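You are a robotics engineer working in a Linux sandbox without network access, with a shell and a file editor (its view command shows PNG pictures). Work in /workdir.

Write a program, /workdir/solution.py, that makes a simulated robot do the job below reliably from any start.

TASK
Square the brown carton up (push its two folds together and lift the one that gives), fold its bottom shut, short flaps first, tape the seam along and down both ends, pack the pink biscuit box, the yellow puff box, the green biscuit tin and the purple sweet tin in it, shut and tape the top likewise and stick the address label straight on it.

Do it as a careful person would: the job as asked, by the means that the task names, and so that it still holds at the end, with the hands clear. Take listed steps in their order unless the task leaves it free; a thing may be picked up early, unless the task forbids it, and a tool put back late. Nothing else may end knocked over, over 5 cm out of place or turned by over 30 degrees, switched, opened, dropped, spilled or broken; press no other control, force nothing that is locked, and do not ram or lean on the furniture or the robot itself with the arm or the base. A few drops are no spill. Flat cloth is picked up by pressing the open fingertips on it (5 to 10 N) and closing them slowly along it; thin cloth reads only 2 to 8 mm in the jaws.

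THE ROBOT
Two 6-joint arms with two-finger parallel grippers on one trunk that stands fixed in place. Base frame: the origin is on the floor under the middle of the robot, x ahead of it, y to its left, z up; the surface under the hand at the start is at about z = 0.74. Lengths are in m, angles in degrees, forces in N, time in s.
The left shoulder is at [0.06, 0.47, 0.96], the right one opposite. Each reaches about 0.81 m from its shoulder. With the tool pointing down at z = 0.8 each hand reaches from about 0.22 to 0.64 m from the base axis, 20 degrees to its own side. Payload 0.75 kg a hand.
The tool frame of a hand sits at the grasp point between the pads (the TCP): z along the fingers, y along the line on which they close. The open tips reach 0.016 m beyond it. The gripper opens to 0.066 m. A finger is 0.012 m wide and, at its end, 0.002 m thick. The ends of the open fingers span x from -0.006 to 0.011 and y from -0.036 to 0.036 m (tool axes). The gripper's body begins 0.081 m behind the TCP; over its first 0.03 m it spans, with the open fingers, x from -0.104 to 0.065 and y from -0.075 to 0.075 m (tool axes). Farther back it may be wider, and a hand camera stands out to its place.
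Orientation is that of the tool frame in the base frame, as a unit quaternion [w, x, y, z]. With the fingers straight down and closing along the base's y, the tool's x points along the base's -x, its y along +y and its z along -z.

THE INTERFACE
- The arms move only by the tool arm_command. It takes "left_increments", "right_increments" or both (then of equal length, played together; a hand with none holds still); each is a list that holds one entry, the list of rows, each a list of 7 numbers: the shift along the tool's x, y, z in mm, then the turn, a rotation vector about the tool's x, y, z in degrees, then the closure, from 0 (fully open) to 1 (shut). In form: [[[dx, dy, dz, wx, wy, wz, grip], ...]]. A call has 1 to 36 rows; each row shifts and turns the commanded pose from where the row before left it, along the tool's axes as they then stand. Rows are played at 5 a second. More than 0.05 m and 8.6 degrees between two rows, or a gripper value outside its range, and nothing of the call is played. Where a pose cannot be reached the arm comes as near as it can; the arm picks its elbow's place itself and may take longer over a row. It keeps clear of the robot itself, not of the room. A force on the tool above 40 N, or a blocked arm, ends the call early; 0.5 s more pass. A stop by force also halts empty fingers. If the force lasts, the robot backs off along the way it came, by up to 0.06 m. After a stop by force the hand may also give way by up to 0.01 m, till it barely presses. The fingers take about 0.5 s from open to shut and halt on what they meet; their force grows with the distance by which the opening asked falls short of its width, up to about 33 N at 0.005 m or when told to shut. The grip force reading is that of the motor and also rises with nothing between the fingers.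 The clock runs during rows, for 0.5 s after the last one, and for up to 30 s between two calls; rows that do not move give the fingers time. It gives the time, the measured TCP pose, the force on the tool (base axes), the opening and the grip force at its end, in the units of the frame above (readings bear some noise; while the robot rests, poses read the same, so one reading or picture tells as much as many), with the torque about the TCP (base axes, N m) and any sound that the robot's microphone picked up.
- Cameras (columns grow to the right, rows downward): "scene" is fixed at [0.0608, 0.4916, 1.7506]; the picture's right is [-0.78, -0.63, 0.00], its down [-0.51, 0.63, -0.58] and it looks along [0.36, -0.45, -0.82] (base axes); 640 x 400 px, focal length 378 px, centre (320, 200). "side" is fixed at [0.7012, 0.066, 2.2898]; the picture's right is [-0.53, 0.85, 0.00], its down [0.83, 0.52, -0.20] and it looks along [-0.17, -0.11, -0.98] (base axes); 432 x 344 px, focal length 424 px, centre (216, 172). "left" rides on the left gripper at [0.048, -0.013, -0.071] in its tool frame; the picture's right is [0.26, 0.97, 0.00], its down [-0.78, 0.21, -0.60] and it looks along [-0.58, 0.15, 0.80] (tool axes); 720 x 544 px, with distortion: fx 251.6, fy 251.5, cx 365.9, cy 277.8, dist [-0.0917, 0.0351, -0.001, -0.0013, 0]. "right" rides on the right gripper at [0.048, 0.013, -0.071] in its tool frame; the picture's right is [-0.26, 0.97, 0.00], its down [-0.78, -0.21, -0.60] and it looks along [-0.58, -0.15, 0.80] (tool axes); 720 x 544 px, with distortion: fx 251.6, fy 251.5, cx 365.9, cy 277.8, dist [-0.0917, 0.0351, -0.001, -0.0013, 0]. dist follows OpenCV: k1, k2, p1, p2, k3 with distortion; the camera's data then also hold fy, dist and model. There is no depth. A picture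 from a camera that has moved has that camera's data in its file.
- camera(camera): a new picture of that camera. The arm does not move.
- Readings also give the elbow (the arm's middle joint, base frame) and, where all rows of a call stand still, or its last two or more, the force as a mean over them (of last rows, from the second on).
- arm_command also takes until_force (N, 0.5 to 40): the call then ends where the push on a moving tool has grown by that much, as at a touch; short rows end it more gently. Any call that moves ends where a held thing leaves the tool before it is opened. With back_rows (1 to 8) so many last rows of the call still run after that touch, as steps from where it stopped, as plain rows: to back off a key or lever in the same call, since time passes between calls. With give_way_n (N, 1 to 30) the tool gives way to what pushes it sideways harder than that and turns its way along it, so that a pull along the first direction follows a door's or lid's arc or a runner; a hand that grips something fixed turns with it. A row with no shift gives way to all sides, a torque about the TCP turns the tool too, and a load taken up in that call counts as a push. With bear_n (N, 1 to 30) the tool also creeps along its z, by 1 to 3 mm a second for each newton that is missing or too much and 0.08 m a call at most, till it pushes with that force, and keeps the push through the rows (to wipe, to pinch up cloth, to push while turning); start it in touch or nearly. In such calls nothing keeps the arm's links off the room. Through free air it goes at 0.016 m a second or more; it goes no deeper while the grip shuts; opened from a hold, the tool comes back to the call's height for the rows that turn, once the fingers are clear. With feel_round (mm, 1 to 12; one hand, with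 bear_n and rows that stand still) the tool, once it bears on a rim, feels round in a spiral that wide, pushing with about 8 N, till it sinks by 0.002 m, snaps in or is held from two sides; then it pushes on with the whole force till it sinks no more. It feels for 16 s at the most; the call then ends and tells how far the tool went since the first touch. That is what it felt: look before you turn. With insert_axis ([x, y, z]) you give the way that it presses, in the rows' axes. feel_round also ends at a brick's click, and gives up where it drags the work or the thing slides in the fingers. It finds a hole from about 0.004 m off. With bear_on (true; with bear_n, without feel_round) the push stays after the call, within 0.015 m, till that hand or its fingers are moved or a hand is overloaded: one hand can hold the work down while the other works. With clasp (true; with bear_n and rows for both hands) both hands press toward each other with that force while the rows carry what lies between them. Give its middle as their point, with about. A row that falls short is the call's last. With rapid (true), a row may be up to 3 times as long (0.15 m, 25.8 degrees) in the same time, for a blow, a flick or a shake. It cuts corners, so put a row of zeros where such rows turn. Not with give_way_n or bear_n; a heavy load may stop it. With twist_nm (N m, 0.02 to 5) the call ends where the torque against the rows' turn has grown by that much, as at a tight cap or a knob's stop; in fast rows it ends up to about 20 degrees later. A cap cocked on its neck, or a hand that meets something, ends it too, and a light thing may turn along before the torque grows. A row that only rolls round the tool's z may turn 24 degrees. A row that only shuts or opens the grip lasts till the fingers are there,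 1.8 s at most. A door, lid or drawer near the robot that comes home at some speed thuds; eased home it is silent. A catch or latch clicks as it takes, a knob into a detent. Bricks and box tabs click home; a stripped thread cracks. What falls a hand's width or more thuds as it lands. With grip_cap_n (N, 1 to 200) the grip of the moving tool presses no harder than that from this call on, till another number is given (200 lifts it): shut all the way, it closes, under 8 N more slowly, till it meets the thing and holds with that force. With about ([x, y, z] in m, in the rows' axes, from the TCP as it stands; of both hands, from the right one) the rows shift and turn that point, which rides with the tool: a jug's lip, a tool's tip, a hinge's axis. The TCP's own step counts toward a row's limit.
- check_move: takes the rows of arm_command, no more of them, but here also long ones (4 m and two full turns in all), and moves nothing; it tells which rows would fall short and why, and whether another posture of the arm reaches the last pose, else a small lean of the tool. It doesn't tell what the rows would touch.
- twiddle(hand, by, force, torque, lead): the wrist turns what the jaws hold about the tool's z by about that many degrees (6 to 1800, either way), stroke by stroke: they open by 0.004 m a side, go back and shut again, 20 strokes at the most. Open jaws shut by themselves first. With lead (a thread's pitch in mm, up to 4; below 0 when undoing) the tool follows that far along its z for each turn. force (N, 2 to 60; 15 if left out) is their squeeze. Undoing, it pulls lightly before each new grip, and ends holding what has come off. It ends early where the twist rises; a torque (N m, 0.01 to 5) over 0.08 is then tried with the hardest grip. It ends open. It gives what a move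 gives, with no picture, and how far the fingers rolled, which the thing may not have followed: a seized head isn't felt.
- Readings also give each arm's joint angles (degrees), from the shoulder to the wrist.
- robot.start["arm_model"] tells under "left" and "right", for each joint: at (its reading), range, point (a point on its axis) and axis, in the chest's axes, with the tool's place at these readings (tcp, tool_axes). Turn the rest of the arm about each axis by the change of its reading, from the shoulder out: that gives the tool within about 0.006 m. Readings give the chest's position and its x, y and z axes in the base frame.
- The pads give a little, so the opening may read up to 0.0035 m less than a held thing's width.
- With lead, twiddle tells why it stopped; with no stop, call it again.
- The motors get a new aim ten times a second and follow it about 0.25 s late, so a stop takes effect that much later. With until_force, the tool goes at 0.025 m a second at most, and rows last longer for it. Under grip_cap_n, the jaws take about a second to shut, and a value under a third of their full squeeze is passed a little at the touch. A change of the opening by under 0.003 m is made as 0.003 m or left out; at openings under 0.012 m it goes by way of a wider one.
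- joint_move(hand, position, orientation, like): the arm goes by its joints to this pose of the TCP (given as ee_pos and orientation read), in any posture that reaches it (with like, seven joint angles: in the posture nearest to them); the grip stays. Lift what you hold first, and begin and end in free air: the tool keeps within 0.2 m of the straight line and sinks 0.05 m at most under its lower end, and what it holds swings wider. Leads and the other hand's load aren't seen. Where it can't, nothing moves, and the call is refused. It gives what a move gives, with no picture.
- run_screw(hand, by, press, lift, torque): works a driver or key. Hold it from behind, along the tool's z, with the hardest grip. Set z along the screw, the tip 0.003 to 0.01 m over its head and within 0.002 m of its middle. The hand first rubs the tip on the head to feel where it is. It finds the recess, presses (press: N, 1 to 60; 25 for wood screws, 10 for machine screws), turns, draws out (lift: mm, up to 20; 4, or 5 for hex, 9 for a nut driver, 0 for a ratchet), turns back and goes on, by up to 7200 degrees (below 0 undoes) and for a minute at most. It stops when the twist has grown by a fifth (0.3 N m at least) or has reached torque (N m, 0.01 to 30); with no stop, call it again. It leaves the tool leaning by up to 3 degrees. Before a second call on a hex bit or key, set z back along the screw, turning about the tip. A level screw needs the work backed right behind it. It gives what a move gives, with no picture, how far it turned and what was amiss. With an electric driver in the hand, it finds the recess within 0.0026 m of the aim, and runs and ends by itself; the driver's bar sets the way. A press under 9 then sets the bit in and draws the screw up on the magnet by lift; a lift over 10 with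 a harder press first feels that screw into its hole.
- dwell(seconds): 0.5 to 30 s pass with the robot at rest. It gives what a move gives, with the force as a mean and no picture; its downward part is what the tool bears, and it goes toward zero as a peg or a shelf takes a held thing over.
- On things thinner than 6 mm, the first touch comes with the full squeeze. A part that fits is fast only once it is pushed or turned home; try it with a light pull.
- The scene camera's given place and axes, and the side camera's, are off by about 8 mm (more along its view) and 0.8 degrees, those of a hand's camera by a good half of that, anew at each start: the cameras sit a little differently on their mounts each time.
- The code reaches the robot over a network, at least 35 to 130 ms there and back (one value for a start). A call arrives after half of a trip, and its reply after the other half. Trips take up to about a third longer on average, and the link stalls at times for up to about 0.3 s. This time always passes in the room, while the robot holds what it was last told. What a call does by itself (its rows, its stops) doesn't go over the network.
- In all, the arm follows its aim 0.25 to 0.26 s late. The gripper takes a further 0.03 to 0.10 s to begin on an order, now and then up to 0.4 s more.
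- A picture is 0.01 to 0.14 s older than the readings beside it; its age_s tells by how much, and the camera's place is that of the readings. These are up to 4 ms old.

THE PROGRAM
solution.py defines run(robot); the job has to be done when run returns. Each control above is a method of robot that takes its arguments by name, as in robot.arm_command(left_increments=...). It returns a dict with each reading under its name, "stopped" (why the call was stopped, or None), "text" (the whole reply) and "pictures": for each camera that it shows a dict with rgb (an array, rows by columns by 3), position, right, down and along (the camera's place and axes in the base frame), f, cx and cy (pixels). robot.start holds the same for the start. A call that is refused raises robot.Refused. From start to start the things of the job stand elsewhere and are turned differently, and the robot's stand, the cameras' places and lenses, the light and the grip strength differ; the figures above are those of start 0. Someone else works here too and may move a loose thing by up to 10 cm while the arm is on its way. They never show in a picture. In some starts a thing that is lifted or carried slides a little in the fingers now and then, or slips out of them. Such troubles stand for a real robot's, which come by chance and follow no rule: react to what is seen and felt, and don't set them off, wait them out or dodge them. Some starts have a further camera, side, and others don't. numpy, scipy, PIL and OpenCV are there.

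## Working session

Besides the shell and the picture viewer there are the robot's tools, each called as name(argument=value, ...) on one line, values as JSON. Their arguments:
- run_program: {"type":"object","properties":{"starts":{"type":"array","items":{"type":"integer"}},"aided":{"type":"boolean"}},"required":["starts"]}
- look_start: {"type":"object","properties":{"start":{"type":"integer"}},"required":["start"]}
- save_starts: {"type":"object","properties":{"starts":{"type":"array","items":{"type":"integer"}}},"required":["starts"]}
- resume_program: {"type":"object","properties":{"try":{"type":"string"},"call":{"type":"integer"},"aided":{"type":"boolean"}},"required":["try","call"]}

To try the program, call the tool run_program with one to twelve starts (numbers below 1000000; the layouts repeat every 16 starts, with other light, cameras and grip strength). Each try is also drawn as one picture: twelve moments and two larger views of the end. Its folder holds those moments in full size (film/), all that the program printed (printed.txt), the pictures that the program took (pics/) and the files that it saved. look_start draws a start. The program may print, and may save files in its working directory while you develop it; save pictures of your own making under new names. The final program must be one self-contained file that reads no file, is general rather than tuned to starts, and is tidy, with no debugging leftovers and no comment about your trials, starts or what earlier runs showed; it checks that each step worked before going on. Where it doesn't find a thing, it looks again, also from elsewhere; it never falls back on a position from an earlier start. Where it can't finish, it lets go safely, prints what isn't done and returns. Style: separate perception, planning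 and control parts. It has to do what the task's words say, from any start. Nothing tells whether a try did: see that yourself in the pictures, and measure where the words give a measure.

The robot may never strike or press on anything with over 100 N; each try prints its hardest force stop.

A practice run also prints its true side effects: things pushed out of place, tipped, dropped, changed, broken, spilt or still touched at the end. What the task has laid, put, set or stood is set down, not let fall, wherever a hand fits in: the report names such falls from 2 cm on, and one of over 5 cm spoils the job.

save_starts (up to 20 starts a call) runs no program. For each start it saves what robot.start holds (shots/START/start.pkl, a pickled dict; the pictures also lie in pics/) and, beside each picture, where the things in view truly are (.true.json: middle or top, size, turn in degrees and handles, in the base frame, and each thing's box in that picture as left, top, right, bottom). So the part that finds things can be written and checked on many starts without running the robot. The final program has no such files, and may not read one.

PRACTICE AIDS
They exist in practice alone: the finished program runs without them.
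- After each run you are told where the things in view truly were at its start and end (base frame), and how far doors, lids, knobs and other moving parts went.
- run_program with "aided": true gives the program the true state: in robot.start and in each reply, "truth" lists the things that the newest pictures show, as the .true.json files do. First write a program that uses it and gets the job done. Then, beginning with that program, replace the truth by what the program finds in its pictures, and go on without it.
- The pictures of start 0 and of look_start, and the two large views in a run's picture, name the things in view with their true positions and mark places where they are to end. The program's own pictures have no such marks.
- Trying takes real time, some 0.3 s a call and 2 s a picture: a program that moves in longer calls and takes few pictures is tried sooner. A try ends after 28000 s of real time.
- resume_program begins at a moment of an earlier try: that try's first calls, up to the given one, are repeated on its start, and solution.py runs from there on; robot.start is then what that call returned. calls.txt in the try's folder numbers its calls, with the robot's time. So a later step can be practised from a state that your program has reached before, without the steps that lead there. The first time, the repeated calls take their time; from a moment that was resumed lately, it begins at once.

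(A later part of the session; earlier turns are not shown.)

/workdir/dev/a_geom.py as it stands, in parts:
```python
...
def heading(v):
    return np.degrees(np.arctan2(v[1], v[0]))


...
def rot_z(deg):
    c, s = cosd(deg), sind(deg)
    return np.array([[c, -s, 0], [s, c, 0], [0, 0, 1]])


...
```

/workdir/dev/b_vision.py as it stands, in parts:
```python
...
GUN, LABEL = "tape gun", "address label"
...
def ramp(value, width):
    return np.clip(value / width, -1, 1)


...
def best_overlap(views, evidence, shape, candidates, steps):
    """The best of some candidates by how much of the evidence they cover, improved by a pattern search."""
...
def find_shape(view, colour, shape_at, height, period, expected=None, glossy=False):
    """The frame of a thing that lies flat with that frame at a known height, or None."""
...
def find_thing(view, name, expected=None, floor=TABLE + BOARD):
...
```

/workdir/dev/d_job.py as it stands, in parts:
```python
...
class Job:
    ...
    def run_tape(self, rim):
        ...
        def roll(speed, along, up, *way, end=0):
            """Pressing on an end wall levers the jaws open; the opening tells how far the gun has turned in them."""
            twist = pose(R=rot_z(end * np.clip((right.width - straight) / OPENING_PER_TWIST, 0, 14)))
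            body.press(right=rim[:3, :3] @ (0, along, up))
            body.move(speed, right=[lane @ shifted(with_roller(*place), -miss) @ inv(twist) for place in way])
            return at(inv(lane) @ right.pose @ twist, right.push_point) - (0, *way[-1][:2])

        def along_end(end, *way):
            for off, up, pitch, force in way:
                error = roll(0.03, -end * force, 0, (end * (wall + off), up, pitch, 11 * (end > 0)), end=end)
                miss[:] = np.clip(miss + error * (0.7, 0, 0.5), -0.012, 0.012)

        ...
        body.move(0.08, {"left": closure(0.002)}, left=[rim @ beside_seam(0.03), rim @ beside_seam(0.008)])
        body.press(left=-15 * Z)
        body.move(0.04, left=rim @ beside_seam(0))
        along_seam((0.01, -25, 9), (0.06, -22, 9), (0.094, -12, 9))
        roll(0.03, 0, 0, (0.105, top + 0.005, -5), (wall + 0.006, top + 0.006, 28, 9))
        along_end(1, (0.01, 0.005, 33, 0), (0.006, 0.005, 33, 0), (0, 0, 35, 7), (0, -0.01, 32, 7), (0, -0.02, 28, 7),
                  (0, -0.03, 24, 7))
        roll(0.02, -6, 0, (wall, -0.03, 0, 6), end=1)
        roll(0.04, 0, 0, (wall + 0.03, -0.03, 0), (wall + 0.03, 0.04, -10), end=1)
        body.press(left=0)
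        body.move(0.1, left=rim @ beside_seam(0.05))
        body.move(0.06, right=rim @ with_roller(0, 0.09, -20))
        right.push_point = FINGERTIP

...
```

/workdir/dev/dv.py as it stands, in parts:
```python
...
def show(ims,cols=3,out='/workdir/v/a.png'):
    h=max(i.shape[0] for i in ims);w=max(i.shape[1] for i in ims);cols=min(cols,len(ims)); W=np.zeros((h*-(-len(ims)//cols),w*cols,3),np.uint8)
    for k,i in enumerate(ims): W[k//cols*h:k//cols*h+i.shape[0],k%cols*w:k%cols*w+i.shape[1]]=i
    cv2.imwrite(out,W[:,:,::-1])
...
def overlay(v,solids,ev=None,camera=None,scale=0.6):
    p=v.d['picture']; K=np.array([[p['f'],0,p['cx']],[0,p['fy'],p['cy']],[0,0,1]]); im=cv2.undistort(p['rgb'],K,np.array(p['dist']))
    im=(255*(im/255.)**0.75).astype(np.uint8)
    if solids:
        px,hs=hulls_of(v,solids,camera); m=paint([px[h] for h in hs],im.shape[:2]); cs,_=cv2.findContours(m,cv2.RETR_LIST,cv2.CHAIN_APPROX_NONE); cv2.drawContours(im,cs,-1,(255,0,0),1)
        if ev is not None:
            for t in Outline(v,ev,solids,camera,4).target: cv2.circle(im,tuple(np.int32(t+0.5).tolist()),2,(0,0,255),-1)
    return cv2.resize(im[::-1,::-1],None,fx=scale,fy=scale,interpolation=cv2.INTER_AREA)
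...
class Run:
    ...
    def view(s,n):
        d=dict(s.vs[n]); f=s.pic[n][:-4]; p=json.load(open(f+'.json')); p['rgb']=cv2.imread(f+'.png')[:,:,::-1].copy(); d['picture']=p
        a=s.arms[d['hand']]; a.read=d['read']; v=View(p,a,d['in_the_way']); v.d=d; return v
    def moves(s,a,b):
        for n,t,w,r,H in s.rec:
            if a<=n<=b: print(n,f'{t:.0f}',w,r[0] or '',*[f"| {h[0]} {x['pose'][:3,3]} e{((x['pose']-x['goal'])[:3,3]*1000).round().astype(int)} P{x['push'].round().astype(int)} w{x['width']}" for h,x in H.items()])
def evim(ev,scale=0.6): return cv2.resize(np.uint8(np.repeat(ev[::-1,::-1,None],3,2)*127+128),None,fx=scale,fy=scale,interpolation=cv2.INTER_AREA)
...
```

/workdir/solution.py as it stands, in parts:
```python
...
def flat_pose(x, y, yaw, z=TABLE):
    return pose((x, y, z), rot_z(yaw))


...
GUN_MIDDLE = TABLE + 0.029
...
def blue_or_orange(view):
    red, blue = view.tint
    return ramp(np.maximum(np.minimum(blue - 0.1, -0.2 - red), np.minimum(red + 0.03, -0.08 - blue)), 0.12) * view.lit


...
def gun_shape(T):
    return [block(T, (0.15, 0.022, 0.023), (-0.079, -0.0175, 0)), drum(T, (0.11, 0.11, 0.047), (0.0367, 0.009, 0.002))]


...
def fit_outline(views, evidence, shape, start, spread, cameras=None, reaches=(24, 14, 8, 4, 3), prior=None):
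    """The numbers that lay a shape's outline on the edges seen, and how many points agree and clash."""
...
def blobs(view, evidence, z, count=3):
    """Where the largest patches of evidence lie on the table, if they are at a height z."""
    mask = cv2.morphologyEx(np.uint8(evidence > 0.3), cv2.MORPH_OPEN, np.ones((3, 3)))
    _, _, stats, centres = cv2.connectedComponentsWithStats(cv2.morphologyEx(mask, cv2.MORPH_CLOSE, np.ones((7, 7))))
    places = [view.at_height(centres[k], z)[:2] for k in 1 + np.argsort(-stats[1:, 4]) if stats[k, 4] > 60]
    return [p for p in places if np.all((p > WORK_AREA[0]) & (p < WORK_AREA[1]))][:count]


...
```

```bash
cd /workdir/dev; cat b_vision.py
```

```text
# ======================================================================
# Perception
# ======================================================================

BOXES, TINS = ("pink biscuit box", "yellow puff box"), ("green biscuit tin", "purple sweet tin")
GUN, LABEL = "tape gun", "address label"
CARD, FLAP, HALF_LENGTH, HALF_WIDTH, HALF_HEIGHT, SHORT_DROP = 0.0035, 0.075, 0.11, 0.075, 0.048, 0.004
BOX_SIZE, TIN_SIZE, BOARD = (0.09, 0.052, 0.036), (0.056, 0.056, 0.037), 0.008
LABEL_SIZE, FEEDER_TOP = (0.114, 0.076, 0.0004), TABLE + 0.075
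GUN_MIDDLE = TABLE + 0.029
TABLE_TINT = np.array([-0.22, -0.2])      # log(red / green) and log(blue / green) in white light
FLAT = 88.0                               # shear of the flat carton
WORK_AREA = np.array([(0.1, -0.7), (0.85, 0.7)])
CALIBRATION_SPREAD = (0.7, 1, 1, 2.5, 2.5, 2.5, 3, 3, 5, 0.4, 0.4, 0.4)     # joints (degrees), mount (mm, degrees)
CORNERS = np.array([(x, y, z) for x in (-1, 1) for y in (-1, 1) for z in (-1, 1)], float)
RING = np.array([(cosd(a), sind(a), z) for z in (-1, 1) for a in range(0, 360, 15)])


def ramp(value, width):
    return np.clip(value / width, -1, 1)


class View:
    """A hand camera's picture, freed of distortion, with the joint readings that place it."""

    def __init__(self, picture, arm, in_the_way=()):
        self.arm, self.read, self.in_the_way = arm, arm.read.copy(), in_the_way
        self.focal = np.array([picture["f"], picture["fy"]])
        self.centre = np.array([picture["cx"], picture["cy"]])
        lens = np.c_[np.r_[np.diag(self.focal), [[0, 0]]], np.r_[self.centre, 1]]
        rgb = cv2.undistort(np.ascontiguousarray(picture["rgb"]), lens, np.asarray(picture["dist"], float))
        rgb = cv2.GaussianBlur(rgb.astype(np.float32), (0, 0), 0.8) + 6
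        self.light = rgb.mean(axis=2)
        self.raw_tint = np.log(rgb[..., ::2] / rgb[..., 1:2])

    @property
    def pose(self):
        return forward(self.arm.hand, self.read + self.arm.offsets) @ self.arm.mount

    @property
    def tint(self):
        unclipped = np.clip((258 - self.light[..., None]) / 25, 0, 1)
        return np.moveaxis(self.raw_tint - unclipped * self.arm.cast.astype(np.float32), 2, 0)

    @property
    def hidden(self):
        ahead = [solid[at(inv(self.pose), solid)[:, 2] > 0.04] for solid in self.in_the_way]
        hulls = [cv2.convexHull(np.float32(self.project(solid)))[:, 0] for solid in ahead if len(solid)]
        return (paint(hulls, self.light.shape) > 0) | self.arm.blind

    @property
    def lit(self):
        return np.clip((self.light - 24) / 22, 0, 1) * ~self.hidden

    def project(self, points, camera=None):
        camera = self.pose if camera is None else camera
        local = (points - camera[:3, 3]) @ camera[:3, :3]
        return self.centre + self.focal * local[..., :2] / np.maximum(local[..., 2:], 0.02)

    def at_height(self, pixel, z):
        ray = self.pose[:3, :3] @ np.r_[(pixel - self.centre) / self.focal, 1]
        return self.pose[:3, 3] + ray * (z - self.pose[2, 3]) / min(ray[2], -0.05)


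def sample(image, pixels):
    return map_coordinates(image, [pixels[..., 1], pixels[..., 0]], order=1)


def learn_camera(arm, views):
    """A camera's colour cast from the table's green, and the part of its picture that the fingers hide."""
    tints = np.vstack([view.raw_tint[::6, ::6][view.light[::6, ::6] > 80] for view in views])
    table = TABLE_TINT
    for width in (0.2, 0.15, 0.1, 0.07, 0.07):
        table = np.median(tints[np.linalg.norm(tints - table, axis=1) < width], axis=0)
    arm.cast = table - TABLE_TINT
    dark = np.percentile([view.light for view in views], 65, axis=0) < 50
    arm.blind = cv2.dilate(cv2.morphologyEx(dark.astype(np.uint8), cv2.MORPH_OPEN, np.ones((5, 5))), np.ones((9, 9))) > 0


# Colour evidence: +1 on the thing, -1 on its surroundings, 0 where the picture doesn't tell.

def brown(view):
    red, blue = view.tint
    return ramp(np.minimum(red + 0.01, -0.1 - blue), 0.12) * view.lit


def pink(view):
    red, blue = view.tint
    return ramp(np.minimum(red - 0.02, np.minimum(blue + 0.08 + 0.35 * red, 0.9 * red + 0.05 - blue)), 0.08) * view.lit


def yellow(view):
    red, blue = view.tint
    return ramp(np.minimum(np.minimum(red + 0.1, -0.06 - blue), 3 * (0.02 - 0.3 * blue - red)), 0.1) * view.lit


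def blue_or_orange(view):
    red, blue = view.tint
    return ramp(np.maximum(np.minimum(blue - 0.1, -0.2 - red), np.minimum(red + 0.03, -0.08 - blue)), 0.12) * view.lit


def white(view):
    red, blue = view.tint
    bright = view.light / np.percentile(view.light, 99.5) - 0.68
    return ramp(np.minimum(bright, np.minimum(red + 0.14, blue + 0.22)), 0.08) * ~view.hidden


def glare(view):
    red, blue = view.tint
    bright = view.light / np.percentile(view.light, 99.5) - 0.8
    return ramp(np.minimum(bright, np.minimum(0.12 - np.abs(red - 0.03), 0.2 - np.abs(blue))), 0.06) * ~view.hidden


def block(T, size, centre=(0, 0, 0)):
    return at(T, CORNERS * size / 2 + centre)


def drum(T, size, centre=(0, 0, 0)):
    return at(T, RING * size / 2 + centre)


# Shapes, as convex solids. The goods and the label have their frame in the middle of their top.

def box_shape(T):
    return [block(T, BOX_SIZE, (0, 0, -BOX_SIZE[2] / 2))]


def tin_shape(T):
    return [drum(T, TIN_SIZE, (0, 0, -TIN_SIZE[2] / 2))]


def label_shape(T):
    return [block(T, LABEL_SIZE)]


def gun_shape(T):
    return [block(T, (0.15, 0.022, 0.023), (-0.079, -0.0175, 0)), drum(T, (0.11, 0.11, 0.047), (0.0367, 0.009, 0.002))]


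class Carton:
    """The carton's place, its shear, and the angles of its upper flaps: near, far, left and right."""

    def __init__(self, stance, x, y, yaw, shear, flaps=(0, 0, 0, 0)):
        self.stance, self.x, self.y, self.yaw, self.shear = stance, x, y, yaw, shear
        self.flaps = np.array(flaps, float)

    @staticmethod
    def lying_on(base, shear):
        x, y, _ = at(base, -HALF_WIDTH * sind(shear) * Y)
        return Carton("lying", x, y, heading(base[:3, 0]), shear)

    @staticmethod
    def standing(stance, place, flaps):
        return Carton(stance, *place[:2, 3], heading(place[:3, 0]), 0.0, flaps)

    def with_flaps(self, *flaps):
        return self.like(np.r_[self.numbers[:4], flaps])

    @property
    def numbers(self):
        return np.r_[self.x, self.y, self.yaw, self.shear, self.flaps]

    def like(self, numbers):
        return Carton(self.stance, *numbers[:4], numbers[4:8])

    @property
    def middle(self):
        """Frame in the middle of the walls: y along the long ones, z toward the upper opening."""
        if self.stance == "lying":
            return pose((self.x, self.y, TABLE + CARD + HALF_WIDTH * cosd(self.shear)), rot_z(self.yaw) @ rot_y(-90))
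        legs = FLAP + 0.001 if self.stance == "bottom up" else 0.0025
        return flat_pose(self.x, self.y, self.yaw, TABLE + legs + HALF_HEIGHT)

    @property
    def base(self):
        """Frame on the table, in the middle of the wall that the carton lies on."""
        return flat_pose(self.x, self.y, self.yaw) @ pose(HALF_WIDTH * sind(self.shear) * Y)

    @property
    def rim(self):
        """Frame in the middle of the upper opening, level with the hinges of the long flaps."""
        return self.middle @ pose(HALF_HEIGHT * Z)

    def solids(self):
        across = np.array([cosd(self.shear), -sind(self.shear), 0])
        outward = np.array([-X, X, np.cross(Z, across), np.cross(across, Z)])
        along = np.array([Y, Y, across, across])
        centres = np.array([-HALF_WIDTH * across, HALF_WIDTH * across, HALF_LENGTH * Y, -HALF_LENGTH * Y])
        centres = centres + outward * CARD / 2
        length = np.repeat([HALF_LENGTH, HALF_WIDTH], 2)[:, None]
        height = np.repeat([HALF_HEIGHT, HALF_HEIGHT - SHORT_DROP], 2)[:, None]
        panels = [(centres, along * length, outward * CARD / 2, height * Z)]
        for end, angles in ((1, self.flaps[:, None]), (-1, np.full((4, 1), 90.0 * (self.stance == "upright")))):
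            way, face = end * cosd(angles) * Z - sind(angles) * outward, end * sind(angles) * Z + cosd(angles) * outward
            panels.append((centres + end * height * Z + way * FLAP / 2, along * (length - 0.003), face * CARD / 2,
                           way * FLAP / 2))
        centre, *halves = (np.vstack(part) for part in zip(*panels))
        return list(at(self.middle, centre[:, None] + CORNERS @ np.stack(halves, axis=1)))


def paint(hulls, shape, scale=1.0):
    mask = np.zeros(shape, np.uint8)
    for hull in hulls:
        cv2.fillConvexPoly(mask, np.int32(np.clip(hull * scale, -2000, 2000) * 16), 1, shift=4)
    return mask


def hulls_of(view, solids, camera=None):
    """The picture's pixels of all corners, and for each solid the numbers of the corners on its outline."""
    pixels = view.project(np.vstack(solids), camera)
    starts = np.cumsum([0] + [len(solid) for solid in solids])
    return pixels, [a + cv2.convexHull(np.float32(pixels[a:b]), returnPoints=False)[:, 0]
                    for a, b in zip(starts, starts[1:])]


class Outline:
    """Points along a model's outline in a view, each matched with the nearest edge of the evidence."""

    def __init__(self, view, evidence, solids, camera, reach):
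        pixels, hulls = hulls_of(view, solids, camera)
        first, second = np.concatenate(hulls), np.concatenate([np.roll(hull, -1) for hull in hulls])
        side = pixels[second] - pixels[first]
        length = np.linalg.norm(side, axis=1)
        counts = np.where(length > 3, np.minimum(np.ceil(length / 6), 80), 0).astype(int)
        edge = np.repeat(np.arange(len(first)), counts)
        share = np.concatenate([(np.arange(n) + 0.5) / max(n, 1) for n in counts])[:, None]
        point = pixels[first[edge]] + share * side[edge]
        normal = side[edge, ::-1] * (1, -1) / length[edge, None]
        inside = np.all((point > 8) & (point < np.array(evidence.shape[::-1]) - 8), axis=1)
        free = inside & (sample(paint([pixels[h] for h in hulls], evidence.shape), point + 2 * normal) == 0)
        edge, share, point, normal = edge[free], share[free], point[free], normal[free]

        steps = np.arange(-reach - 4, reach + 5)
        profile = sample(evidence, point[:, None] + steps[:, None] * normal[:, None])
        count = 2 * reach + 2
        window = [profile[:, k:k + count] for k in range(8)]
        crossing = (window[3] > 0) & (window[4] <= 0) & (sum(window[:3]) > 1.0) & (sum(window[5:]) < -1.0)
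        offset = steps[3:3 + count] + window[3] / np.maximum(window[3] - window[4], 1e-6)
        nearest = np.where(crossing, np.abs(offset), np.inf).argmin(axis=1)[:, None]
        found, offset = (np.take_along_axis(a, nearest, 1)[:, 0] for a in (crossing, offset))
        self.agree = int(np.sum(found & (np.abs(offset) < 2.5)))
        self.clash = int(np.sum(~(found & (np.abs(offset) < 2.5))
                                & ((profile[:, reach] < -0.6) | (profile[:, reach + 8] > 0.6))))
        self.first, self.second = first[edge[found]], second[edge[found]]
        self.share, self.normal = share[found], normal[found]
        self.target = point[found] + offset[found, None] * self.normal

    def misses(self, pixels):
        point = pixels[self.first] * (1 - self.share) + pixels[self.second] * self.share
        return np.sum((point - self.target) * self.normal, axis=1)


def fit_outline(views, evidence, shape, start, spread, cameras=None, reaches=(24, 14, 8, 4, 3), prior=None):
    """The numbers that lay a shape's outline on the edges seen, and how many points agree and clash."""
    start, spread = np.asarray(start, float), np.asarray(spread, float)
    prior = start if prior is None else prior
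    free = np.flatnonzero(spread)
    fixed_cameras = [view.pose for view in views]
    cameras = cameras or (lambda numbers: fixed_cameras)

    def numbers_of(steps):
        return prior + np.bincount(free, steps * spread[free], len(start))

    def outlines_of(numbers, reach):
        return [Outline(view, image, shape(numbers), camera, reach)
                for view, image, camera in zip(views, evidence, cameras(numbers))]

    def misses(steps):
        numbers = numbers_of(steps)
        corners = np.vstack(shape(numbers))
        return np.concatenate([outline.misses(view.project(corners, camera))
                               for outline, view, camera in zip(outlines, views, cameras(numbers))])

    steps = (start - prior)[free] / spread[free]
    for reach in reaches:
        outlines, noise = outlines_of(numbers_of(steps), reach), max(1.0, reach / 5)
        for _ in range(3):
            miss = misses(steps)
            slope = np.array([misses(steps + 0.01 * e) - miss for e in np.eye(len(free))]) / 0.01
            weighted = slope / (noise ** 2 + miss ** 2) / 8
            steps = steps - np.linalg.solve(weighted @ slope.T + np.eye(len(free)), weighted @ miss + steps)
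    outlines = outlines_of(numbers_of(steps), 4)
    return numbers_of(steps), sum(o.agree for o in outlines), sum(o.clash for o in outlines)


def best_overlap(views, evidence, shape, candidates, steps):
    """The best of some candidates by how much of the evidence they cover, improved by a pattern search."""
    small = [cv2.resize(image, None, fx=0.25, fy=0.25, interpolation=cv2.INTER_AREA) for image in evidence]
    cameras = [view.pose for view in views]

    def overlap(numbers):
        solids, total = shape(numbers), 0.0
        for view, image, camera in zip(views, small, cameras):
            pixels, hulls = hulls_of(view, solids, camera)
            total += float(np.vdot(image, paint([pixels[h] - 1.5 for h in hulls], image.shape, 0.25)))
        return total

    score, best = max(((overlap(c), np.asarray(c, float)) for c in candidates), key=lambda pair: pair[0])
    for scale in (1.0, 0.5, 0.25):
        for _ in range(12):
            before = score
            for step in (sign * scale * row for row in np.diag(steps) if row.any() for sign in (1, -1)):
                trial = overlap(best + step)
                if trial > score:
                    score, best = trial, best + step
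            if score == before:
                break
    return best


def blobs(view, evidence, z, count=3):
    """Where the largest patches of evidence lie on the table, if they are at a height z."""
    mask = cv2.morphologyEx(np.uint8(evidence > 0.3), cv2.MORPH_OPEN, np.ones((3, 3)))
    _, _, stats, centres = cv2.connectedComponentsWithStats(cv2.morphologyEx(mask, cv2.MORPH_CLOSE, np.ones((7, 7))))
    places = [view.at_height(centres[k], z)[:2] for k in 1 + np.argsort(-stats[1:, 4]) if stats[k, 4] > 60]
    return [p for p in places if np.all((p > WORK_AREA[0]) & (p < WORK_AREA[1]))][:count]


def fits_well(agree, clash, least=40):
    return agree >= least and clash <= 0.35 * agree


def calibrate(views):
    """Find both arms' joint offsets and camera mounts from views of the flat carton, and return that carton."""
    arms = list(dict.fromkeys(view.arm for view in views))
    for arm in arms:
        learn_camera(arm, [view for view in views if view.arm is arm])
    evidence = [brown(view) for view in views]
    flat = Carton("lying", 0, 0, 0, FLAT)

    def shape(numbers):
        return flat.like(numbers).solids()

    def cameras(numbers):
        errors = dict(zip(arms, numbers[8:].reshape(-1, 12)))
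        mounts = {arm: camera_mount(arm.hand) @ small_pose(errors[arm][6:]) for arm in arms}
        return [forward(v.arm.hand, v.read + errors[v.arm][:6]) @ mounts[v.arm] for v in views]

    places = [p for view, image in zip(views, evidence) for p in blobs(view, image, TABLE, 1)]
    if not places:
        return None
    candidates = [(*np.median(places, axis=0), yaw, *flat.numbers[3:]) for yaw in range(-90, 90, 15)]
    rough = best_overlap(views, evidence, shape, candidates, (0.02, 0.02, 6, 0, 0, 0, 0, 0))
    numbers, agree, clash = fit_outline(
        views, evidence, shape, np.r_[rough, np.zeros(12 * len(arms))],
        np.r_[0.04, 0.04, 8, np.zeros(5), np.tile(CALIBRATION_SPREAD, len(arms))], cameras, (50, 36, 24, 14, 8, 6, 4, 3))
    if not fits_well(agree, 2 * clash, 30 * len(views)):
        return None
    for arm, errors in zip(arms, numbers[8:].reshape(-1, 12)):
        arm.offsets, arm.mount = errors[:6], camera_mount(arm.hand) @ small_pose(errors[6:])
    return flat.like(numbers)


def find_carton(views, guesses, spread):
    """The carton as whichever guess fits the views best once it is adjusted within a spread, or None."""
    evidence, found = [brown(view) for view in views], []
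    for guess in guesses:
        def shape(numbers):
            return guess.like(numbers).solids()

        shifts = [np.r_[x, y, np.zeros(6)] for x in (0, -0.06, 0.06) for y in (0, -0.06, 0.06)]
        steps = np.r_[0.016, 0.016, 6, spread[0] / 2, np.zeros(4)]
        rough = best_overlap(views, evidence, shape, guess.numbers + np.array(shifts), steps)
        for start in (guess.numbers, rough):
            numbers, agree, clash = fit_outline(views, evidence, shape, start, np.r_[0.03, 0.03, 10, spread])
            found.append((agree - clash, agree, clash, guess.like(numbers)))
    _, agree, clash, carton = max(found, key=lambda entry: entry[0])
    return carton if fits_well(agree, clash, 50 * len(views)) else None


def find_shape(view, colour, shape_at, height, period, expected=None, glossy=False):
    """The frame of a thing that lies flat with that frame at a known height, or None."""
    def shape(numbers):
        return shape_at(flat_pose(*numbers, height))

    own = colour(view)
    evidence, found = [np.maximum(own, glare(view)) if glossy else own], []
    starts = [best_overlap([view], evidence, shape, [(*place, yaw) for yaw in range(-period // 2, period // 2, 15)],
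                           (0.012, 0.012, 8)) for place in blobs(view, own, height, 4)]
    if expected is not None:
        starts.append((*expected[:2, 3], heading(expected[:3, 0])))
    for start in starts:
        numbers, agree, clash = fit_outline([view], evidence, shape, start, (0.01, 0.01, 8), reaches=(20, 12, 8, 4, 3))
        pixels, hulls = hulls_of(view, shape(numbers))
        if fits_well(agree, clash, 25) and np.mean(own[paint([pixels[h] for h in hulls], own.shape) > 0] > 0.3) > 0.2:
            found.append((agree - 2 * clash, *numbers))
    if not found:
        return None
    _, x, y, yaw = max(found)
    return flat_pose(x, y, wrap(yaw, period), height)


def from_above(view, image, frame, half, step):
    """An image of a view as it lies on the plane of a frame; x grows with the rows and y with the columns."""
    axes = [np.arange(-h, h + step / 2, step) for h in half]
    grid = np.stack([*np.meshgrid(*axes, indexing="ij"), np.zeros([len(axis) for axis in axes])], axis=-1)
    pixels = np.float32(view.project(at(frame, grid)))
    return cv2.remap(np.float32(image), pixels[..., 0], pixels[..., 1], cv2.INTER_LINEAR)


def find_tin(view, purple, height):
    """The frame of the purple or the green tin, found by the golden rim of its lid, or None."""
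    red, blue = view.tint
    middle = pose(view.at_height(view.centre * (1, 0.6), height))
    gold, lid = (from_above(view, image * view.lit, middle, (0.25, 0.25), 0.001) for image in (red - blue, blue))
    ridge = np.clip(cv2.morphologyEx(gold, cv2.MORPH_TOPHAT, np.ones((7, 7))) / 0.25, 0, 1)
    radius = np.hypot(*np.mgrid[-36:37, -36:37])
    rim, around, inside = (np.float32(m / m.sum()) for m in (abs(radius - 26.5) < 1.2, abs(radius - 33) < 2, radius < 20))
    score = cv2.filter2D(ridge, -1, rim - around) * ((cv2.filter2D(lid, -1, inside) > 0) == purple)
    best = np.unravel_index(score.argmax(), score.shape)
    return shifted(middle, np.r_[np.array(best) / 1000 - 0.25, 0]) if score[best] > 0.42 else None


def find_thing(view, name, expected=None, floor=TABLE + BOARD):
    if name in BOXES:
        colour = pink if "pink" in name else yellow
        return find_shape(view, colour, box_shape, floor + BOX_SIZE[2], 180, expected, glossy=True)
    if name in TINS:
        return find_tin(view, "purple" in name, floor + TIN_SIZE[2])
    if name == GUN:
        return find_shape(view, blue_or_orange, gun_shape, GUN_MIDDLE, 360, expected)
    return find_shape(view, white, label_shape, FEEDER_TOP, 180, expected)


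def tape_cover(view, face, half):
    """For each 2 mm along a strip on a face: 1 if tape lies on it, 0 if it is bare, and nan if it can't be told."""
    red, blue = view.tint
    gold, lit, light = (from_above(view, image, face, (0.06, half), 0.002) for image in (red - blue, view.lit, view.light))
    card = np.r_[0:10, 51:61]
    strip = slice(27, 34)
    clear = (lit[strip].min(axis=0) > 0.5) & (light[strip].max(axis=0) < 235) & (lit[card].mean(axis=0) > 0.3)
    richer = gold[strip].min(axis=0) - np.sum(gold[card] * lit[card], axis=0) / (lit[card].sum(axis=0) + 1e-6)
    faces_camera = unit(at(inv(face), view.pose[:3, 3]))[2] > 0.2
    return np.where(clear & faces_camera, richer > 0.12, np.nan)
```

```bash
cd /workdir/dev; ./rl 107_start121; ./rl 107_start15; grep -E 'thing|carton' ../runs/107_start117/log.txt | head -14 | cut -c1-150
```

```text
107_start121/

call 246 t=352|5,-144,53 p-46 w21.8 x-3 |1,-138,-36 p-76 w21.8 x-6 |0,-131,-36 p-76 w21.8 x-7 |5,-126,-42 p-72 w22.1 x0 R|5,-126,-42 p-71 w23.4 x-1 |0,-126,-28 p-75 w24.3 x-4 R|1,-83,39 p-59 w21.8 x-2 |1,-100,17 p-39 w21.8 x-4 |3,-97,16 p-37 w21.8 x-1 R|1,-86,16 p-31 w21.8 x-1 R|-5,-40,15 p-27 w21.8 x-5 R|-4,20,15 p-26 w21.8 x-3 R|-3,70,16 p-23 w21.8 x-0 RR|-9,97,14 p-12 w21.8 x-1 R|-9,126,15 p25 w21.8 x2 |-8,127,3 p30 w21.8 x2 |-6,125,3 p31 w21.8 x2 |1,89,14 p36 w21.8 x9 R|-4,77,14 p39 w21.8 x5 R|-9,70,15 p41 w23.0 x3 |-12,61,13 p40 w23.0 x2 |-17,43,14 p22 w24.3 x2 |-20,132,20 p-4 w21.8 x-7 |-12,4,76 p-22 w21.8 x-1 S| tape 308 #########################################################################################################| tape 308 ............| tape 311 ###############################################################################################??????????| tape 311 ############| tape 314 #########################################################################################################|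 tape 314 ............| tape 317 #########################################################################################################| tape 317 ############| tape 320 #########################################################################################################| tape 320 ............| tape 323 ################################################################################?#???????????????????????| tape 323 ############| TROUBLE 323 the tape does not cover the seam and both ends [('tape_seam', 1527)]|
call 354 t=497|-7,-148,54 p-46 w21.8 x-10 |-9,-139,-31 p-77 w21.8 x-12 |-9,-133,-32 p-77 w21.8 x-11 |-5,-127,-40 p-73 w21.8 x-7 R|-7,-126,-37 p-72 w22.7 x-9 |-9,-125,-23 p-76 w23.4 x-11 R|-9,-95,37 p-57 w21.8 x-10 |-12,-106,16 p-39 w21.8 x-12 |-11,-105,15 p-36 w21.8 x-11 |-14,-86,15 p-32 w21.8 x-10 |-16,-42,15 p-27 w21.8 x-11 |-17,19,15 p-26 w21.8 x-11 S|-15,71,15 p-23 w21.8 x-6 |-16,96,14 p-11 w21.8 x-8 |-20,127,16 p25 w21.8 x-8 |-20,129,3 p31 w21.8 x-8 |-18,128,2 p30 w21.8 x-6 |-15,124,5 p32 w21.8 x2 |-13,124,6 p33 w21.8 x2 |-13,124,7 p35 w21.8 x1 |-14,123,7 p33 w22.4 x-3 |-26,137,-50 p-7 w23.4 x-15 |-24,156,19 p-10 w22.4 x-19 |-5,9,81 p-23 w21.8 x-2 | tape 416 #########################################################################################################| tape 416 ............| tape 419 #####################################################################################????????????????????| tape 419 ############| tape 422 #########################################################################################################| tape 422 ............| tape 425 #########################################################################################################| tape 425 ############| tape 428 #########################################################################################################|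 tape 428 ............| tape 431 #################################################################################################?#??????| tape 431 ############| TROUBLE 431 the tape does not cover the seam and both ends [('tape_seam', 1527)]| ! 440 605.5 right hand out of reach, approached as far as the arm can: row 19 (row 19: the arm can't take that pose from this posture; short by 0.018 m and 5.0 degrees)| TROUBLE 440 out of reach [('park', 1775), ('travel', 1190), ('swing', 1176), ('play', 1105)]|
call 464 t=642|3,-146,54 p-46 w21.8 x2 |4,-140,-36 p-76 w21.8 x3 |7,-133,-37 p-76 w21.8 x2 |10,-126,-39 p-73 w22.1 x4 R|9,-127,-35 p-73 w23.0 x6 R|8,-127,-23 p-76 w23.7 x5 |6,-91,39 p-57 w21.8 x5 |6,-103,17 p-39 w21.8 x4 |7,-104,16 p-36 w21.8 x5 R|2,-84,15 p-32 w21.8 x6 R|-2,-38,15 p-27 w21.8 x4 R|-4,20,15 p-26 w21.8 x4 R|-4,68,14 p-23 w21.8 x7 RR|-6,95,15 p-10 w21.8 x5 R|-6,131,13 p26 w21.8 x8 |-7,131,-1 p31 w21.8 x7 |-6,129,2 p31 w21.8 x8 |-1,85,14 p36 w21.8 x11 R|-1,85,14 p37 w21.8 x13 R|-9,73,15 p41 w23.0 x11 R|-12,67,13 p42 w23.0 x10 |-13,54,13 p20 w23.7 x11 |-12,140,21 p-7 w21.8 x1 |-11,8,80 p-23 w21.8 x2 S| tape 526 #########################################################################################################| tape 526 ............| tape 529 .###############################################################################?????????????????????????| tape 529 ############| tape 532 #########################################################################################################| tape 532 ............| tape 535 .########################################################################################################| tape 535 ############| tape 538 #########################################################################################################|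 tape 538 ............| tape 541 .####################################################################################????????????????????| tape 541 ############| TROUBLE 541 the tape does not cover the seam and both ends [('tape_seam', 1527)]|
107_start15/

call 251 t=355|2,-144,59 p-47 w21.8 x-4 |-2,-142,-32 p-76 w21.8 x-6 |2,-133,-32 p-77 w21.8 x-4 |4,-126,-36 p-72 w22.0 x-2 R|1,-127,-34 p-73 w22.4 x-3 R|-1,-127,-19 p-77 w22.6 x-5 |7,-105,31 p-52 w21.8 x0 |4,-105,18 p-38 w21.8 x-2 |6,-104,16 p-35 w21.8 x1 R|4,-86,15 p-31 w21.6 x1 R|-2,-43,14 p-25 w21.6 x-3 R|-3,21,15 p-26 w21.6 x-4 R|1,66,15 p-22 w21.6 x0 RR|-3,101,14 p-11 w21.6 x-0 R|-3,130,12 p26 w21.6 x1 |-3,134,-1 p31 w21.6 x3 |-2,130,1 p31 w21.6 x3 |-2,127,-2 p32 w21.6 x5 R|-6,129,-27 p24 w22.6 x1 R|-7,128,-27 p22 w22.6 x2 |-5,129,-37 p17 w22.8 x3 |-2,133,-34 p-6 w23.0 x3 RRS|-3,165,39 p-14 w23.0 x2 |-0,15,81 p-25 w22.4 x2 | tape 313 #########################################################################################################| tape 313 ############| tape 316 #######################################################################################......????????????| tape 316 ############|
call 475 t=706|-2,-144,57 p-46 w21.8 x-6 |-2,-139,-29 p-77 w21.8 x-7 |-4,-132,-31 p-77 w21.8 x-6 |2,-127,-38 p-72 w21.8 x-1 R|0,-125,-34 p-73 w22.4 x-3 R|-1,-126,-23 p-76 w22.8 x-4 |1,-100,33 p-54 w21.8 x-1 |1,-106,19 p-38 w21.8 x-3 |0,-100,15 p-36 w21.8 x1 R|-3,-84,15 p-32 w21.8 x-1 R|-5,-43,14 p-25 w21.8 x-3 R|-9,18,14 p-25 w21.8 x-4 R|-5,69,14 p-23 w21.8 x1 RR|-8,98,14 p-11 w21.8 x-1 RR|-5,130,16 p26 w21.8 x2 |-7,132,2 p31 w21.8 x1 |-5,129,4 p31 w21.8 x3 |-2,123,7 p33 w21.8 x7 |-2,125,5 p33 w21.8 x8 |-3,124,7 p34 w21.8 x8 |-29,127,-50 p15 w23.2 x-3 S|-29,136,-44 p-5 w23.2 x-4 |-25,164,27 p-13 w23.2 x-4 |-13,10,83 p-24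 w22.4 x-1 | tape 537 #########################################################################################################| tape 537 ............| tape 540 ################################################################################################......???| tape 540 ############| tape 543 #########################################################################################################| tape 543 ............| tape 546 #########################################################################################################| tape 546 ############| tape 549 #########################################################################################################| tape 549 ............| tape 552 #########################################################################################################| tape 552 ############| TROUBLE 552 the tape does not cover the seam and both ends [('tape_seam', 1527)]|
call 583 t=853|-4,-147,56 p-46 w21.8 x-13 |-5,-140,-31 p-76 w21.8 x-14 |-4,-133,-31 p-76 w21.8 x-12 |-0,-126,-36 p-73 w21.8 x-8 R|-0,-125,-34 p-73 w22.6 x-9 R|-4,-126,-22 p-77 w23.0 x-12 |0,-101,35 p-54 w21.8 x-9 |-2,-105,18 p-38 w21.8 x-10 |-2,-100,16 p-37 w21.8 x-7 R|-2,-86,15 p-31 w21.8 x-7 R|-6,-41,15 p-26 w21.8 x-10 R|-9,19,15 p-26 w21.8 x-11 R|-8,70,14 p-23 w21.8 x-8 RR|-9,97,14 p-11 w21.8 x-7 R|-9,129,16 p26 w21.8 x-5 R|-9,131,1 p31 w21.8 x-4 |-8,127,3 p31 w21.8 x-5 |-8,124,6 p32 w21.8 x-1 |-9,123,7 p33 w21.8 x1 |-7,124,6 p33 w21.8 x2 |-10,125,4 p34 w22.6 x-0 |-15,117,9 p7 w22.0 x2 |-35,158,25 p-11 w21.8 x-15 |-19,2,85 p-21 w21.8 x-2 S| tape 645 #########################################################################################################| tape 645 ............| tape 648 #################################################################################################.......?|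 tape 648 ############| tape 651 #########################################################################################################| tape 651 ............| tape 654 #########################################################################################################| tape 654 ############| tape 657 #########################################################################################################| tape 657 ............| tape 660 #########################################################################################################| tape 660 ############| TROUBLE 660 the tape does not cover the seam and both ends [('tape_seam', 1527)]|
call 691 t=998|10,-146,56 p-46 w21.6 x1 |11,-142,-33 p-76 w21.6 x-0 |10,-132,-33 p-76 w21.6 x1 |16,-125,-38 p-72 w21.8 x5 R|16,-125,-36 p-72 w22.6 x5 |16,-126,-22 p-77 w23.2 x3 R|14,-93,36 p-56 w21.6 x5 |15,-104,17 p-39 w21.6 x4 |16,-98,15 p-37 w21.6 x9 R|14,-84,15 p-32 w21.6 x7 R|8,-39,15 p-26 w21.6 x2 R|11,22,15 p-26 w21.6 x5 R|13,68,15 p-22 w21.6 x7 RR|13,100,14 p-11 w21.6 x7 R|12,128,15 p25 w21.6 x9 |12,129,2 p31 w21.6 x9 |12,129,-0 p30 w21.6 x9 |12,128,1 p30 w21.6 x13 |9,129,-30 p22 w22.6 x9 R|8,128,-35 p20 w23.2 x9 |10,129,-40 p17 w23.4 x10 R|13,135,-39 p-8 w23.8 x10 S|11,161,38 p-13 w23.6 x7 |4,12,79 p-25 w22.4 x-1 | tape 753 #########################################################################################################| tape 753 ############| tape 756 ###########################################################################################......????????| tape 756 ############| TROUBLE 780 the right hand cannot reach [ 0.466 -0.128 0.861] [('stick_label', 1752), ('move', 1170), ('joints_along', 1018)]| TROUBLE 803 the address label is not seen [('stick_label', 1737), ('see_thing', 1323)]| TROUBLE 825 the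 address label is not seen [('stick_label', 1737), ('see_thing', 1323)]|
== 0 find the carton
== 1 find the other things
    thing 106 pink biscuit box (array([0.352, 0.355, 0.784]), -81) true [0.347, 0.359, 0.766] yaw -81.0 tilt 0
    thing 106 yellow puff box (array([0.448, 0.369, 0.784]), -81) true [0.442, 0.374, 0.766] yaw -81.0 tilt 0
    thing 106 green biscuit tin (array([0.369, 0.247, 0.785]), 0) true [0.364, 0.252, 0.766] yaw -81.0 tilt 0
    thing 106 purple sweet tin (array([0.464, 0.262, 0.785]), 0) true [0.459, 0.267, 0.766] yaw -81.0 tilt 0
    thing 110 tape gun None true [0.358, -0.353, 0.769] yaw 10.0 tilt 0
    thing 110 address label (array([ 0.569, -0.335,  0.815]), 1) true [0.57, -0.331, 0.815] yaw -89.0 tilt 0
    thing 113 tape gun None true [0.358, -0.353, 0.769] yaw 10.0 tilt 0
    thing 116 tape gun None true [0.358, -0.353, 0.769] yaw 10.0 tilt 0
    thing 119 tape gun None true [0.358, -0.353, 0.769] yaw 10.0 tilt 0
    thing 122 tape gun None true [0.358, -0.353, 0.769] yaw 10.0 tilt 0
== 1 find the other things
    thing 134 tape gun None true [0.358, -0.353, 0.769] yaw 10.0 tilt 0
```

```bash
cd /workdir/dev; rm -f ../v/a.png; grep -A1 'along_end(1' ../runs/105_start12/solution.py; grep -B1 'along_end(1' ../runs/105_start12/solution.py | head -1; cat > q7.py <<'E'
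exec(open('dv.py').read())
R=Run('107_start117'); ims=[]
T=flat_pose(0.358,-0.353,10,GUN_MIDDLE)
for n in (110,116):
    v=R.view(n); ev=blue_or_orange(v); print(v.arm.cast, fit_outline([v],[ev],lambda x:gun_shape(flat_pose(*x,GUN_MIDDLE)),(0.358,-0.353,10),(0.01,0.01,8),reaches=(20,12,8,4,3)), blobs(v,ev,GUN_MIDDLE,4))
    ims+=[overlay(v,gun_shape(T),ev),evim(ev)]
show(ims,2)
E
python3 q7.py
```

```text
        along_end(1, (0.01, 0, 36, 0), (0.006, 0, 36, 0), (0, -0.002, 36, 7), (0, -0.012, 32, 7), (0, -0.022, 28, 7), (0, -0.032, 24, 7))
        roll(0.02, -6, 0, (wall, -0.032, 0, 5), end=1)
        roll(0.03, 0, 0, (0.105, top + 0.005, -5), (wall + 0.006, top + 0.003, 30, 8))
[ 0.023 -0.007] (array([ 0.357, -0.355, 10.167]), 53, 2) [array([ 0.415, -0.156]), array([ 0.383, -0.343]), array([ 0.721, -0.532]), array([ 0.727, -0.391])]
[ 0.023 -0.007] (array([ 0.359, -0.353, 10.201]), 44, 11) [array([ 0.331, -0.279]), array([ 0.732, -0.532]), array([0.435, 0.272]), array([ 0.495, -0.372])]
```

View /workdir/v/a.png

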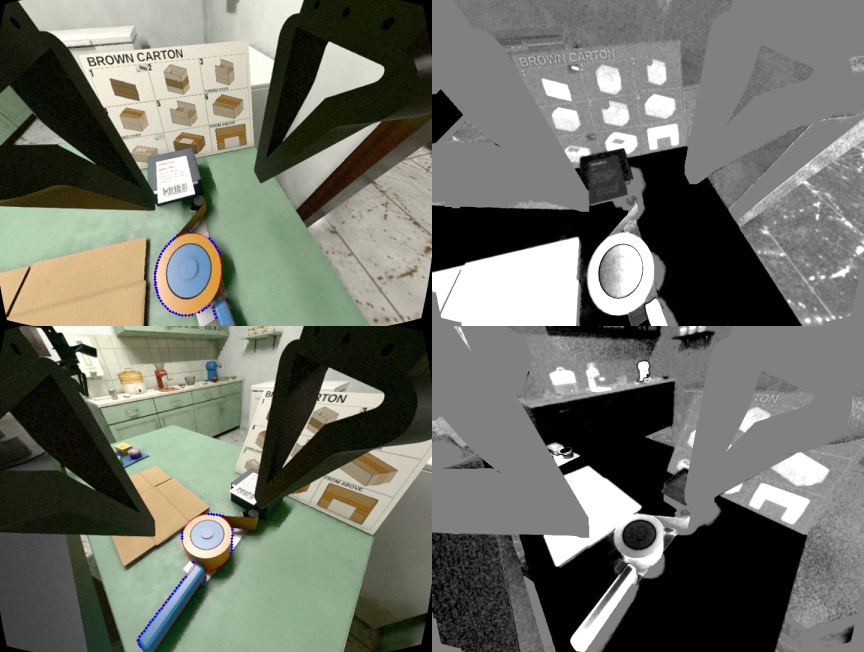

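```bash
cd /workdir/dev; python3 - <<'E'
s=open('b_vision.py').read()
s=s.replace('''def blue_or_orange(view):
    red, blue = view.tint
    return ramp(np.maximum(np.minimum(blue - 0.1, -0.2 - red), np.minimum(red + 0.03, -0.08 - blue)), 0.12) * view.lit
''','''def sky_blue(view):
    red, blue = view.tint
    return ramp(np.minimum(blue - 0.1, -0.2 - red), 0.12) * view.lit


def blue_or_orange(view):
    red, blue = view.tint
    return np.maximum(sky_blue(view), ramp(np.minimum(red + 0.03, -0.08 - blue), 0.12) * view.lit)
''')
s=s.replace('''def find_shape(view, colour, shape_at, height, period, expected=None, glossy=False):''','''def find_shape(view, colour, shape_at, height, period, expected=None, glossy=False, telltale=None):''')
s=s.replace('''    starts = [best_overlap([view], evidence, shape, [(*place, yaw) for yaw in range(-period // 2, period // 2, 15)],
                           (0.012, 0.012, 8)) for place in blobs(view, own, height, 4)]
''','''    places = blobs(view, own, height, 4) + (blobs(view, telltale(view), height) if telltale else [])
    turns = range(-period // 2, period // 2, 15)
    starts = [best_overlap([view], evidence, shape, [(*(place - (rot_z(yaw) @ part)[:2]), yaw) for yaw in turns],
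                           (0.012, 0.012, 8))
              for place in places for part in (solid.mean(axis=0) for solid in shape_at(np.eye(4)))]
''')
s=s.replace("gun_shape, GUN_MIDDLE, 360, expected)","gun_shape, GUN_MIDDLE, 360, expected, telltale=sky_blue)")
open('b_vision.py','w').write(s)
s=open('d_job.py').read()
old=s[s.index("        roll(0.03, 0, 0, (0.105, top + 0.005, -5)"):s.index("        roll(0.04, 0, 0, (wall + 0.03, -0.03, 0)")]
new='''        roll(0.03, 0, 0, (0.105, top + 0.005, -5), (wall + 0.008, top + 0.003, 30, 9))
        along_end(1, (0.014, -0.003, 35, 0), (0.008, -0.006, 35, 0), (0, -0.007, 35, 7), (0, -0.014, 32, 7),
                  (0, -0.022, 28, 7), (0, -0.03, 24, 7))
        roll(0.02, -6, 0, (wall, -0.03, 0, 6), end=1)
'''
s=s.replace(old,new)
open('d_job.py','w').write(s)
E
cat > q8.py <<'E'
exec(open('dv.py').read())
import os,time
for d in sorted(glob.glob('/workdir/runs/107_*/')):
    R=Run(os.path.basename(d[:-1])+'/.'[:0]) if False else Run(os.path.basename(d[:-1])[:-1]+'['+d[-2]+']')
    out=[]
    for l in open(R.d+'log.txt'):
        if 'thing' in l and 'tape gun' in l and '==' not in l and 'TROUBLE' not in l:
            n=int(l.split()[1]); v=R.view(n); t=v.d['truth'].get('blue tape gun'); t0=time.time(); T=find_thing(v,GUN)
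            out.append(f"{n}:"+('None' if T is None else f"{np.linalg.norm(T[:2,3]-t['centre'][:2])*1000:.0f},{heading(T[:3,0])-t['yaw']:.0f}"))
    print(R.d[-13:],*out[:7],f'{time.time()-t0:.1f}s')
E
python3 q8.py
```

```text
107_start103/ 110:5,0 241:5,0 245:2,-1 493:6,0 497:2,-0 0.2s
107_start114/ 113:3,-0 244:4,0 248:6,-1 468:3,1 472:6,-1 0.2s
107_start115/ 113:11,2 238:9,2 242:7,1 462:10,2 466:8,1 0.2s
107_start117/ 110:None 113:None 116:None 119:None 122:None 134:None 137:None 0.1s
107_start120/ 116:12,1 243:13,1 247:9,-0 467:12,1 471:9,-1 0.2s
107_start121/ 110:2,0 237:2,1 241:3,0 345:1,0 349:3,-0 455:2,1 459:3,0 0.2s
/107_start15/ 110:2,0 242:1,0 246:4,-1 466:1,0 470:4,-1 574:1,-0 578:4,-1 0.2s
/107_start96/ 110:5,0 238:5,-0 242:7,-0 460:5,-0 464:7,-1 0.2s
```

```bash
cd /workdir/dev; W=170 ./lg 107_start103 | grep -A8 '== 14' | head -24
```

```text
== 14 fold the short flaps of the top
 > fold_short_flaps call 417 t=612
 carton [421, 422] ('upright', [0.377, -0.016], [2, -3, -33, -32, 1, 2]) (243, 6, 100) 0.1s | mid [ 0.372 -0.014 0.79 ] yaw 2.0 tilt 90 bbf~90 btf=-32 fbf~90 ftf=-31 lbf=
 ! 428 629.5 stopped in row 5 (left hand): the held thing left the tool
 ! 429 630.9 stopped in row 1 (right hand): the held thing left the tool
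 carton [438, 439] ('upright', [0.408, -0.037], [50, -2, -32, -30, 24, 96]) (303, 5, 100) 0.4s | mid [ 0.401 -0.036 0.79 ] yaw 49.0 tilt 90 bbf=90 btf=-32 fbf~90 ftf=-31 
 TROUBLE 439 a short flap stands open [('fold_short_flaps', 1496), ('require', 1248)]
 439 l p [0.323 0.072 1.008] err [-0.8 -1.1 0.8] F [1.0, -5.5, 0.6] w 0.0655
 439 r p [ 0.326 -0.148 1.01 ] err [1.4 1.3 2.8] F [2.4, 3.8, 0.7] w 0.0659
--
== 14 fold the short flaps of the top
 > fold_short_flaps call 448 t=658
 carton [451, 452] ('upright', [0.408, -0.037], [50, -2, -32, -30, 26, 98]) (317, 6, 100) 0.1s | mid [ 0.401 -0.036 0.79 ] yaw 49.0 tilt 90 bbf=90 btf=-32 fbf~90 ftf=-31 
 ! 458 673.7 stopped in row 6 (left hand): the held thing left the tool
 ! 459 674.7 stopped in row 1 (left hand): the held thing left the tool
 ! 460 676.3 stopped in row 1 (left hand): the held thing left the tool
 carton [468, 469] ('upright', [0.406, -0.04], [50, -2, -32, -29, 93, 96]) (304, 4, 100) 0.4s | mid [ 0.399 -0.04 0.79 ] yaw 50.0 tilt 90 bbf=90 btf=-32 fbf~90 ftf=-31 lb
== 15 fold the long flaps of the top
 > fold_long_flaps call 469 t=688
```

```bash
cd /workdir/dev; cat > q7.py <<'E'
exec(open('dv.py').read())
R=Run('107_start117'); fo=fit_outline
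def fit_outline(*a,**k):
    r=fo(*a,**k); print('   ',np.array(a[3]),r); return r
for n in (110,116):
    v=R.view(n); print(blobs(v,sky_blue(v),GUN_MIDDLE)); print(find_thing(v,GUN))
print(open(R.d+'log.txt').read().split('\n')[:3], R.arms['right'].offsets)
R.moves(120,140)
E
python3 q7.py | cut -c1-150 | head -36
```

```text
[array([ 0.391, -0.342]), array([ 0.324, -0.379])]
    [   0.414   -0.164 -116.   ] (array([   0.417,   -0.166, -115.142]), 15, 70)
    [ 0.404 -0.198 62.   ] (array([ 0.402, -0.196, 60.622]), 19, 82)
    [ 0.405 -0.205 59.   ] (array([ 0.401, -0.203, 59.234]), 19, 81)
    [   0.39    -0.302 -101.   ] (array([   0.39 ,   -0.302, -101.026]), 42, 55)
    [ 0.758 -0.431 68.   ] (array([ 0.761, -0.43 , 66.834]), 4, 26)
    [   0.728   -0.491 -101.   ] (array([  0.726,  -0.491, -95.944]), 5, 17)
    [   0.726   -0.49  -101.   ] (array([  0.724,  -0.49 , -96.915]), 6, 16)
    [ 0.756 -0.429 67.   ] (array([ 0.76 , -0.428, 65.347]), 5, 27)
    [ 0.406 -0.225 75.   ] (array([ 0.409, -0.227, 73.762]), 8, 85)
    [  0.388  -0.304 -95.   ] (array([  0.386,  -0.302, -94.873]), 42, 48)
    [ 0.401 -0.212 61.   ] (array([ 0.4  , -0.208, 58.607]), 17, 79)
    [   0.392   -0.302 -103.   ] (array([   0.392,   -0.301, -103.327]), 45, 53)
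None
[array([ 0.254, -0.392]), array([0.426, 0.211])]
    [ 0.392 -0.205 65.   ] (array([ 0.396, -0.207, 65.086]), 8, 49)
    [  0.386  -0.178 -93.   ] (array([  0.392,  -0.18 , -90.838]), 11, 48)
    [  0.812  -0.544 -38.   ] (array([  0.812,  -0.544, -38.   ]), 0, 36)
    [  0.769  -0.533 155.   ] (array([  0.769,  -0.533, 155.   ]), 0, 15)
    [ 0.402  0.363 90.   ] (array([ 0.403,  0.362, 90.547]), 0, 9)
    [ 0.365  0.258 22.   ] (array([ 0.363,  0.257, 22.607]), 1, 4)
    [  0.43   -0.351 146.   ] (array([  0.428,  -0.351, 146.083]), 21, 14)
    [  0.48   -0.321 -55.   ] (array([  0.477,  -0.319, -54.7  ]), 8, 40)
    [   0.189   -0.429 -165.   ] (array([   0.187,   -0.42 , -169.835]), 22, 7)
    [   0.225   -0.428 -168.   ] (array([   0.227,   -0.425, -170.862]), 10, 20)
    [ 0.397  0.317 90.   ] (array([ 0.399,  0.316, 90.673]), 3, 11)
    [ 0.389  0.185 83.   ] (array([ 0.389,  0.185, 83.   ]), 0, 13)
None
['== 0 find the carton', '  > calibrate  call 0 t=0', '== 1 find the other things'] [ 0.181 -0.036  0.321 -1.321 -0.007  0.942]
120 168 ('look', 1313)  | r [ 0.486 -0.412  1.007] e[ 0  1 -1] P[0 0 0] w0.066
121 169 ('look', 1314)  | r [ 0.486 -0.413  1.007] e[ 0  1 -1] P[0 0 0] w0.066
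123 170 ('let_go', 1786)  | l [0.401 0.383 1.033] e[0 0 0] P[0 0 0] w0.066
124 171 ('let_go', 1789)  | l [0.4   0.383 1.061] e[ 0  0 -2] P[0 0 0] w0.066
125 172 ('let_go', 1789)  | l [0.399 0.384 1.112] e[-1  0 -1] P[0 0 0] w0.066
126 174 ('let_go', 1789)  | l [0.4   0.383 1.172] e[ 0  0 -1] P[0 0 0] w0.066
127 175 ('let_go', 1786)  | r [ 0.485 -0.413  1.006] e[ 0  0 -2] P[0 0 0] w0.066
```

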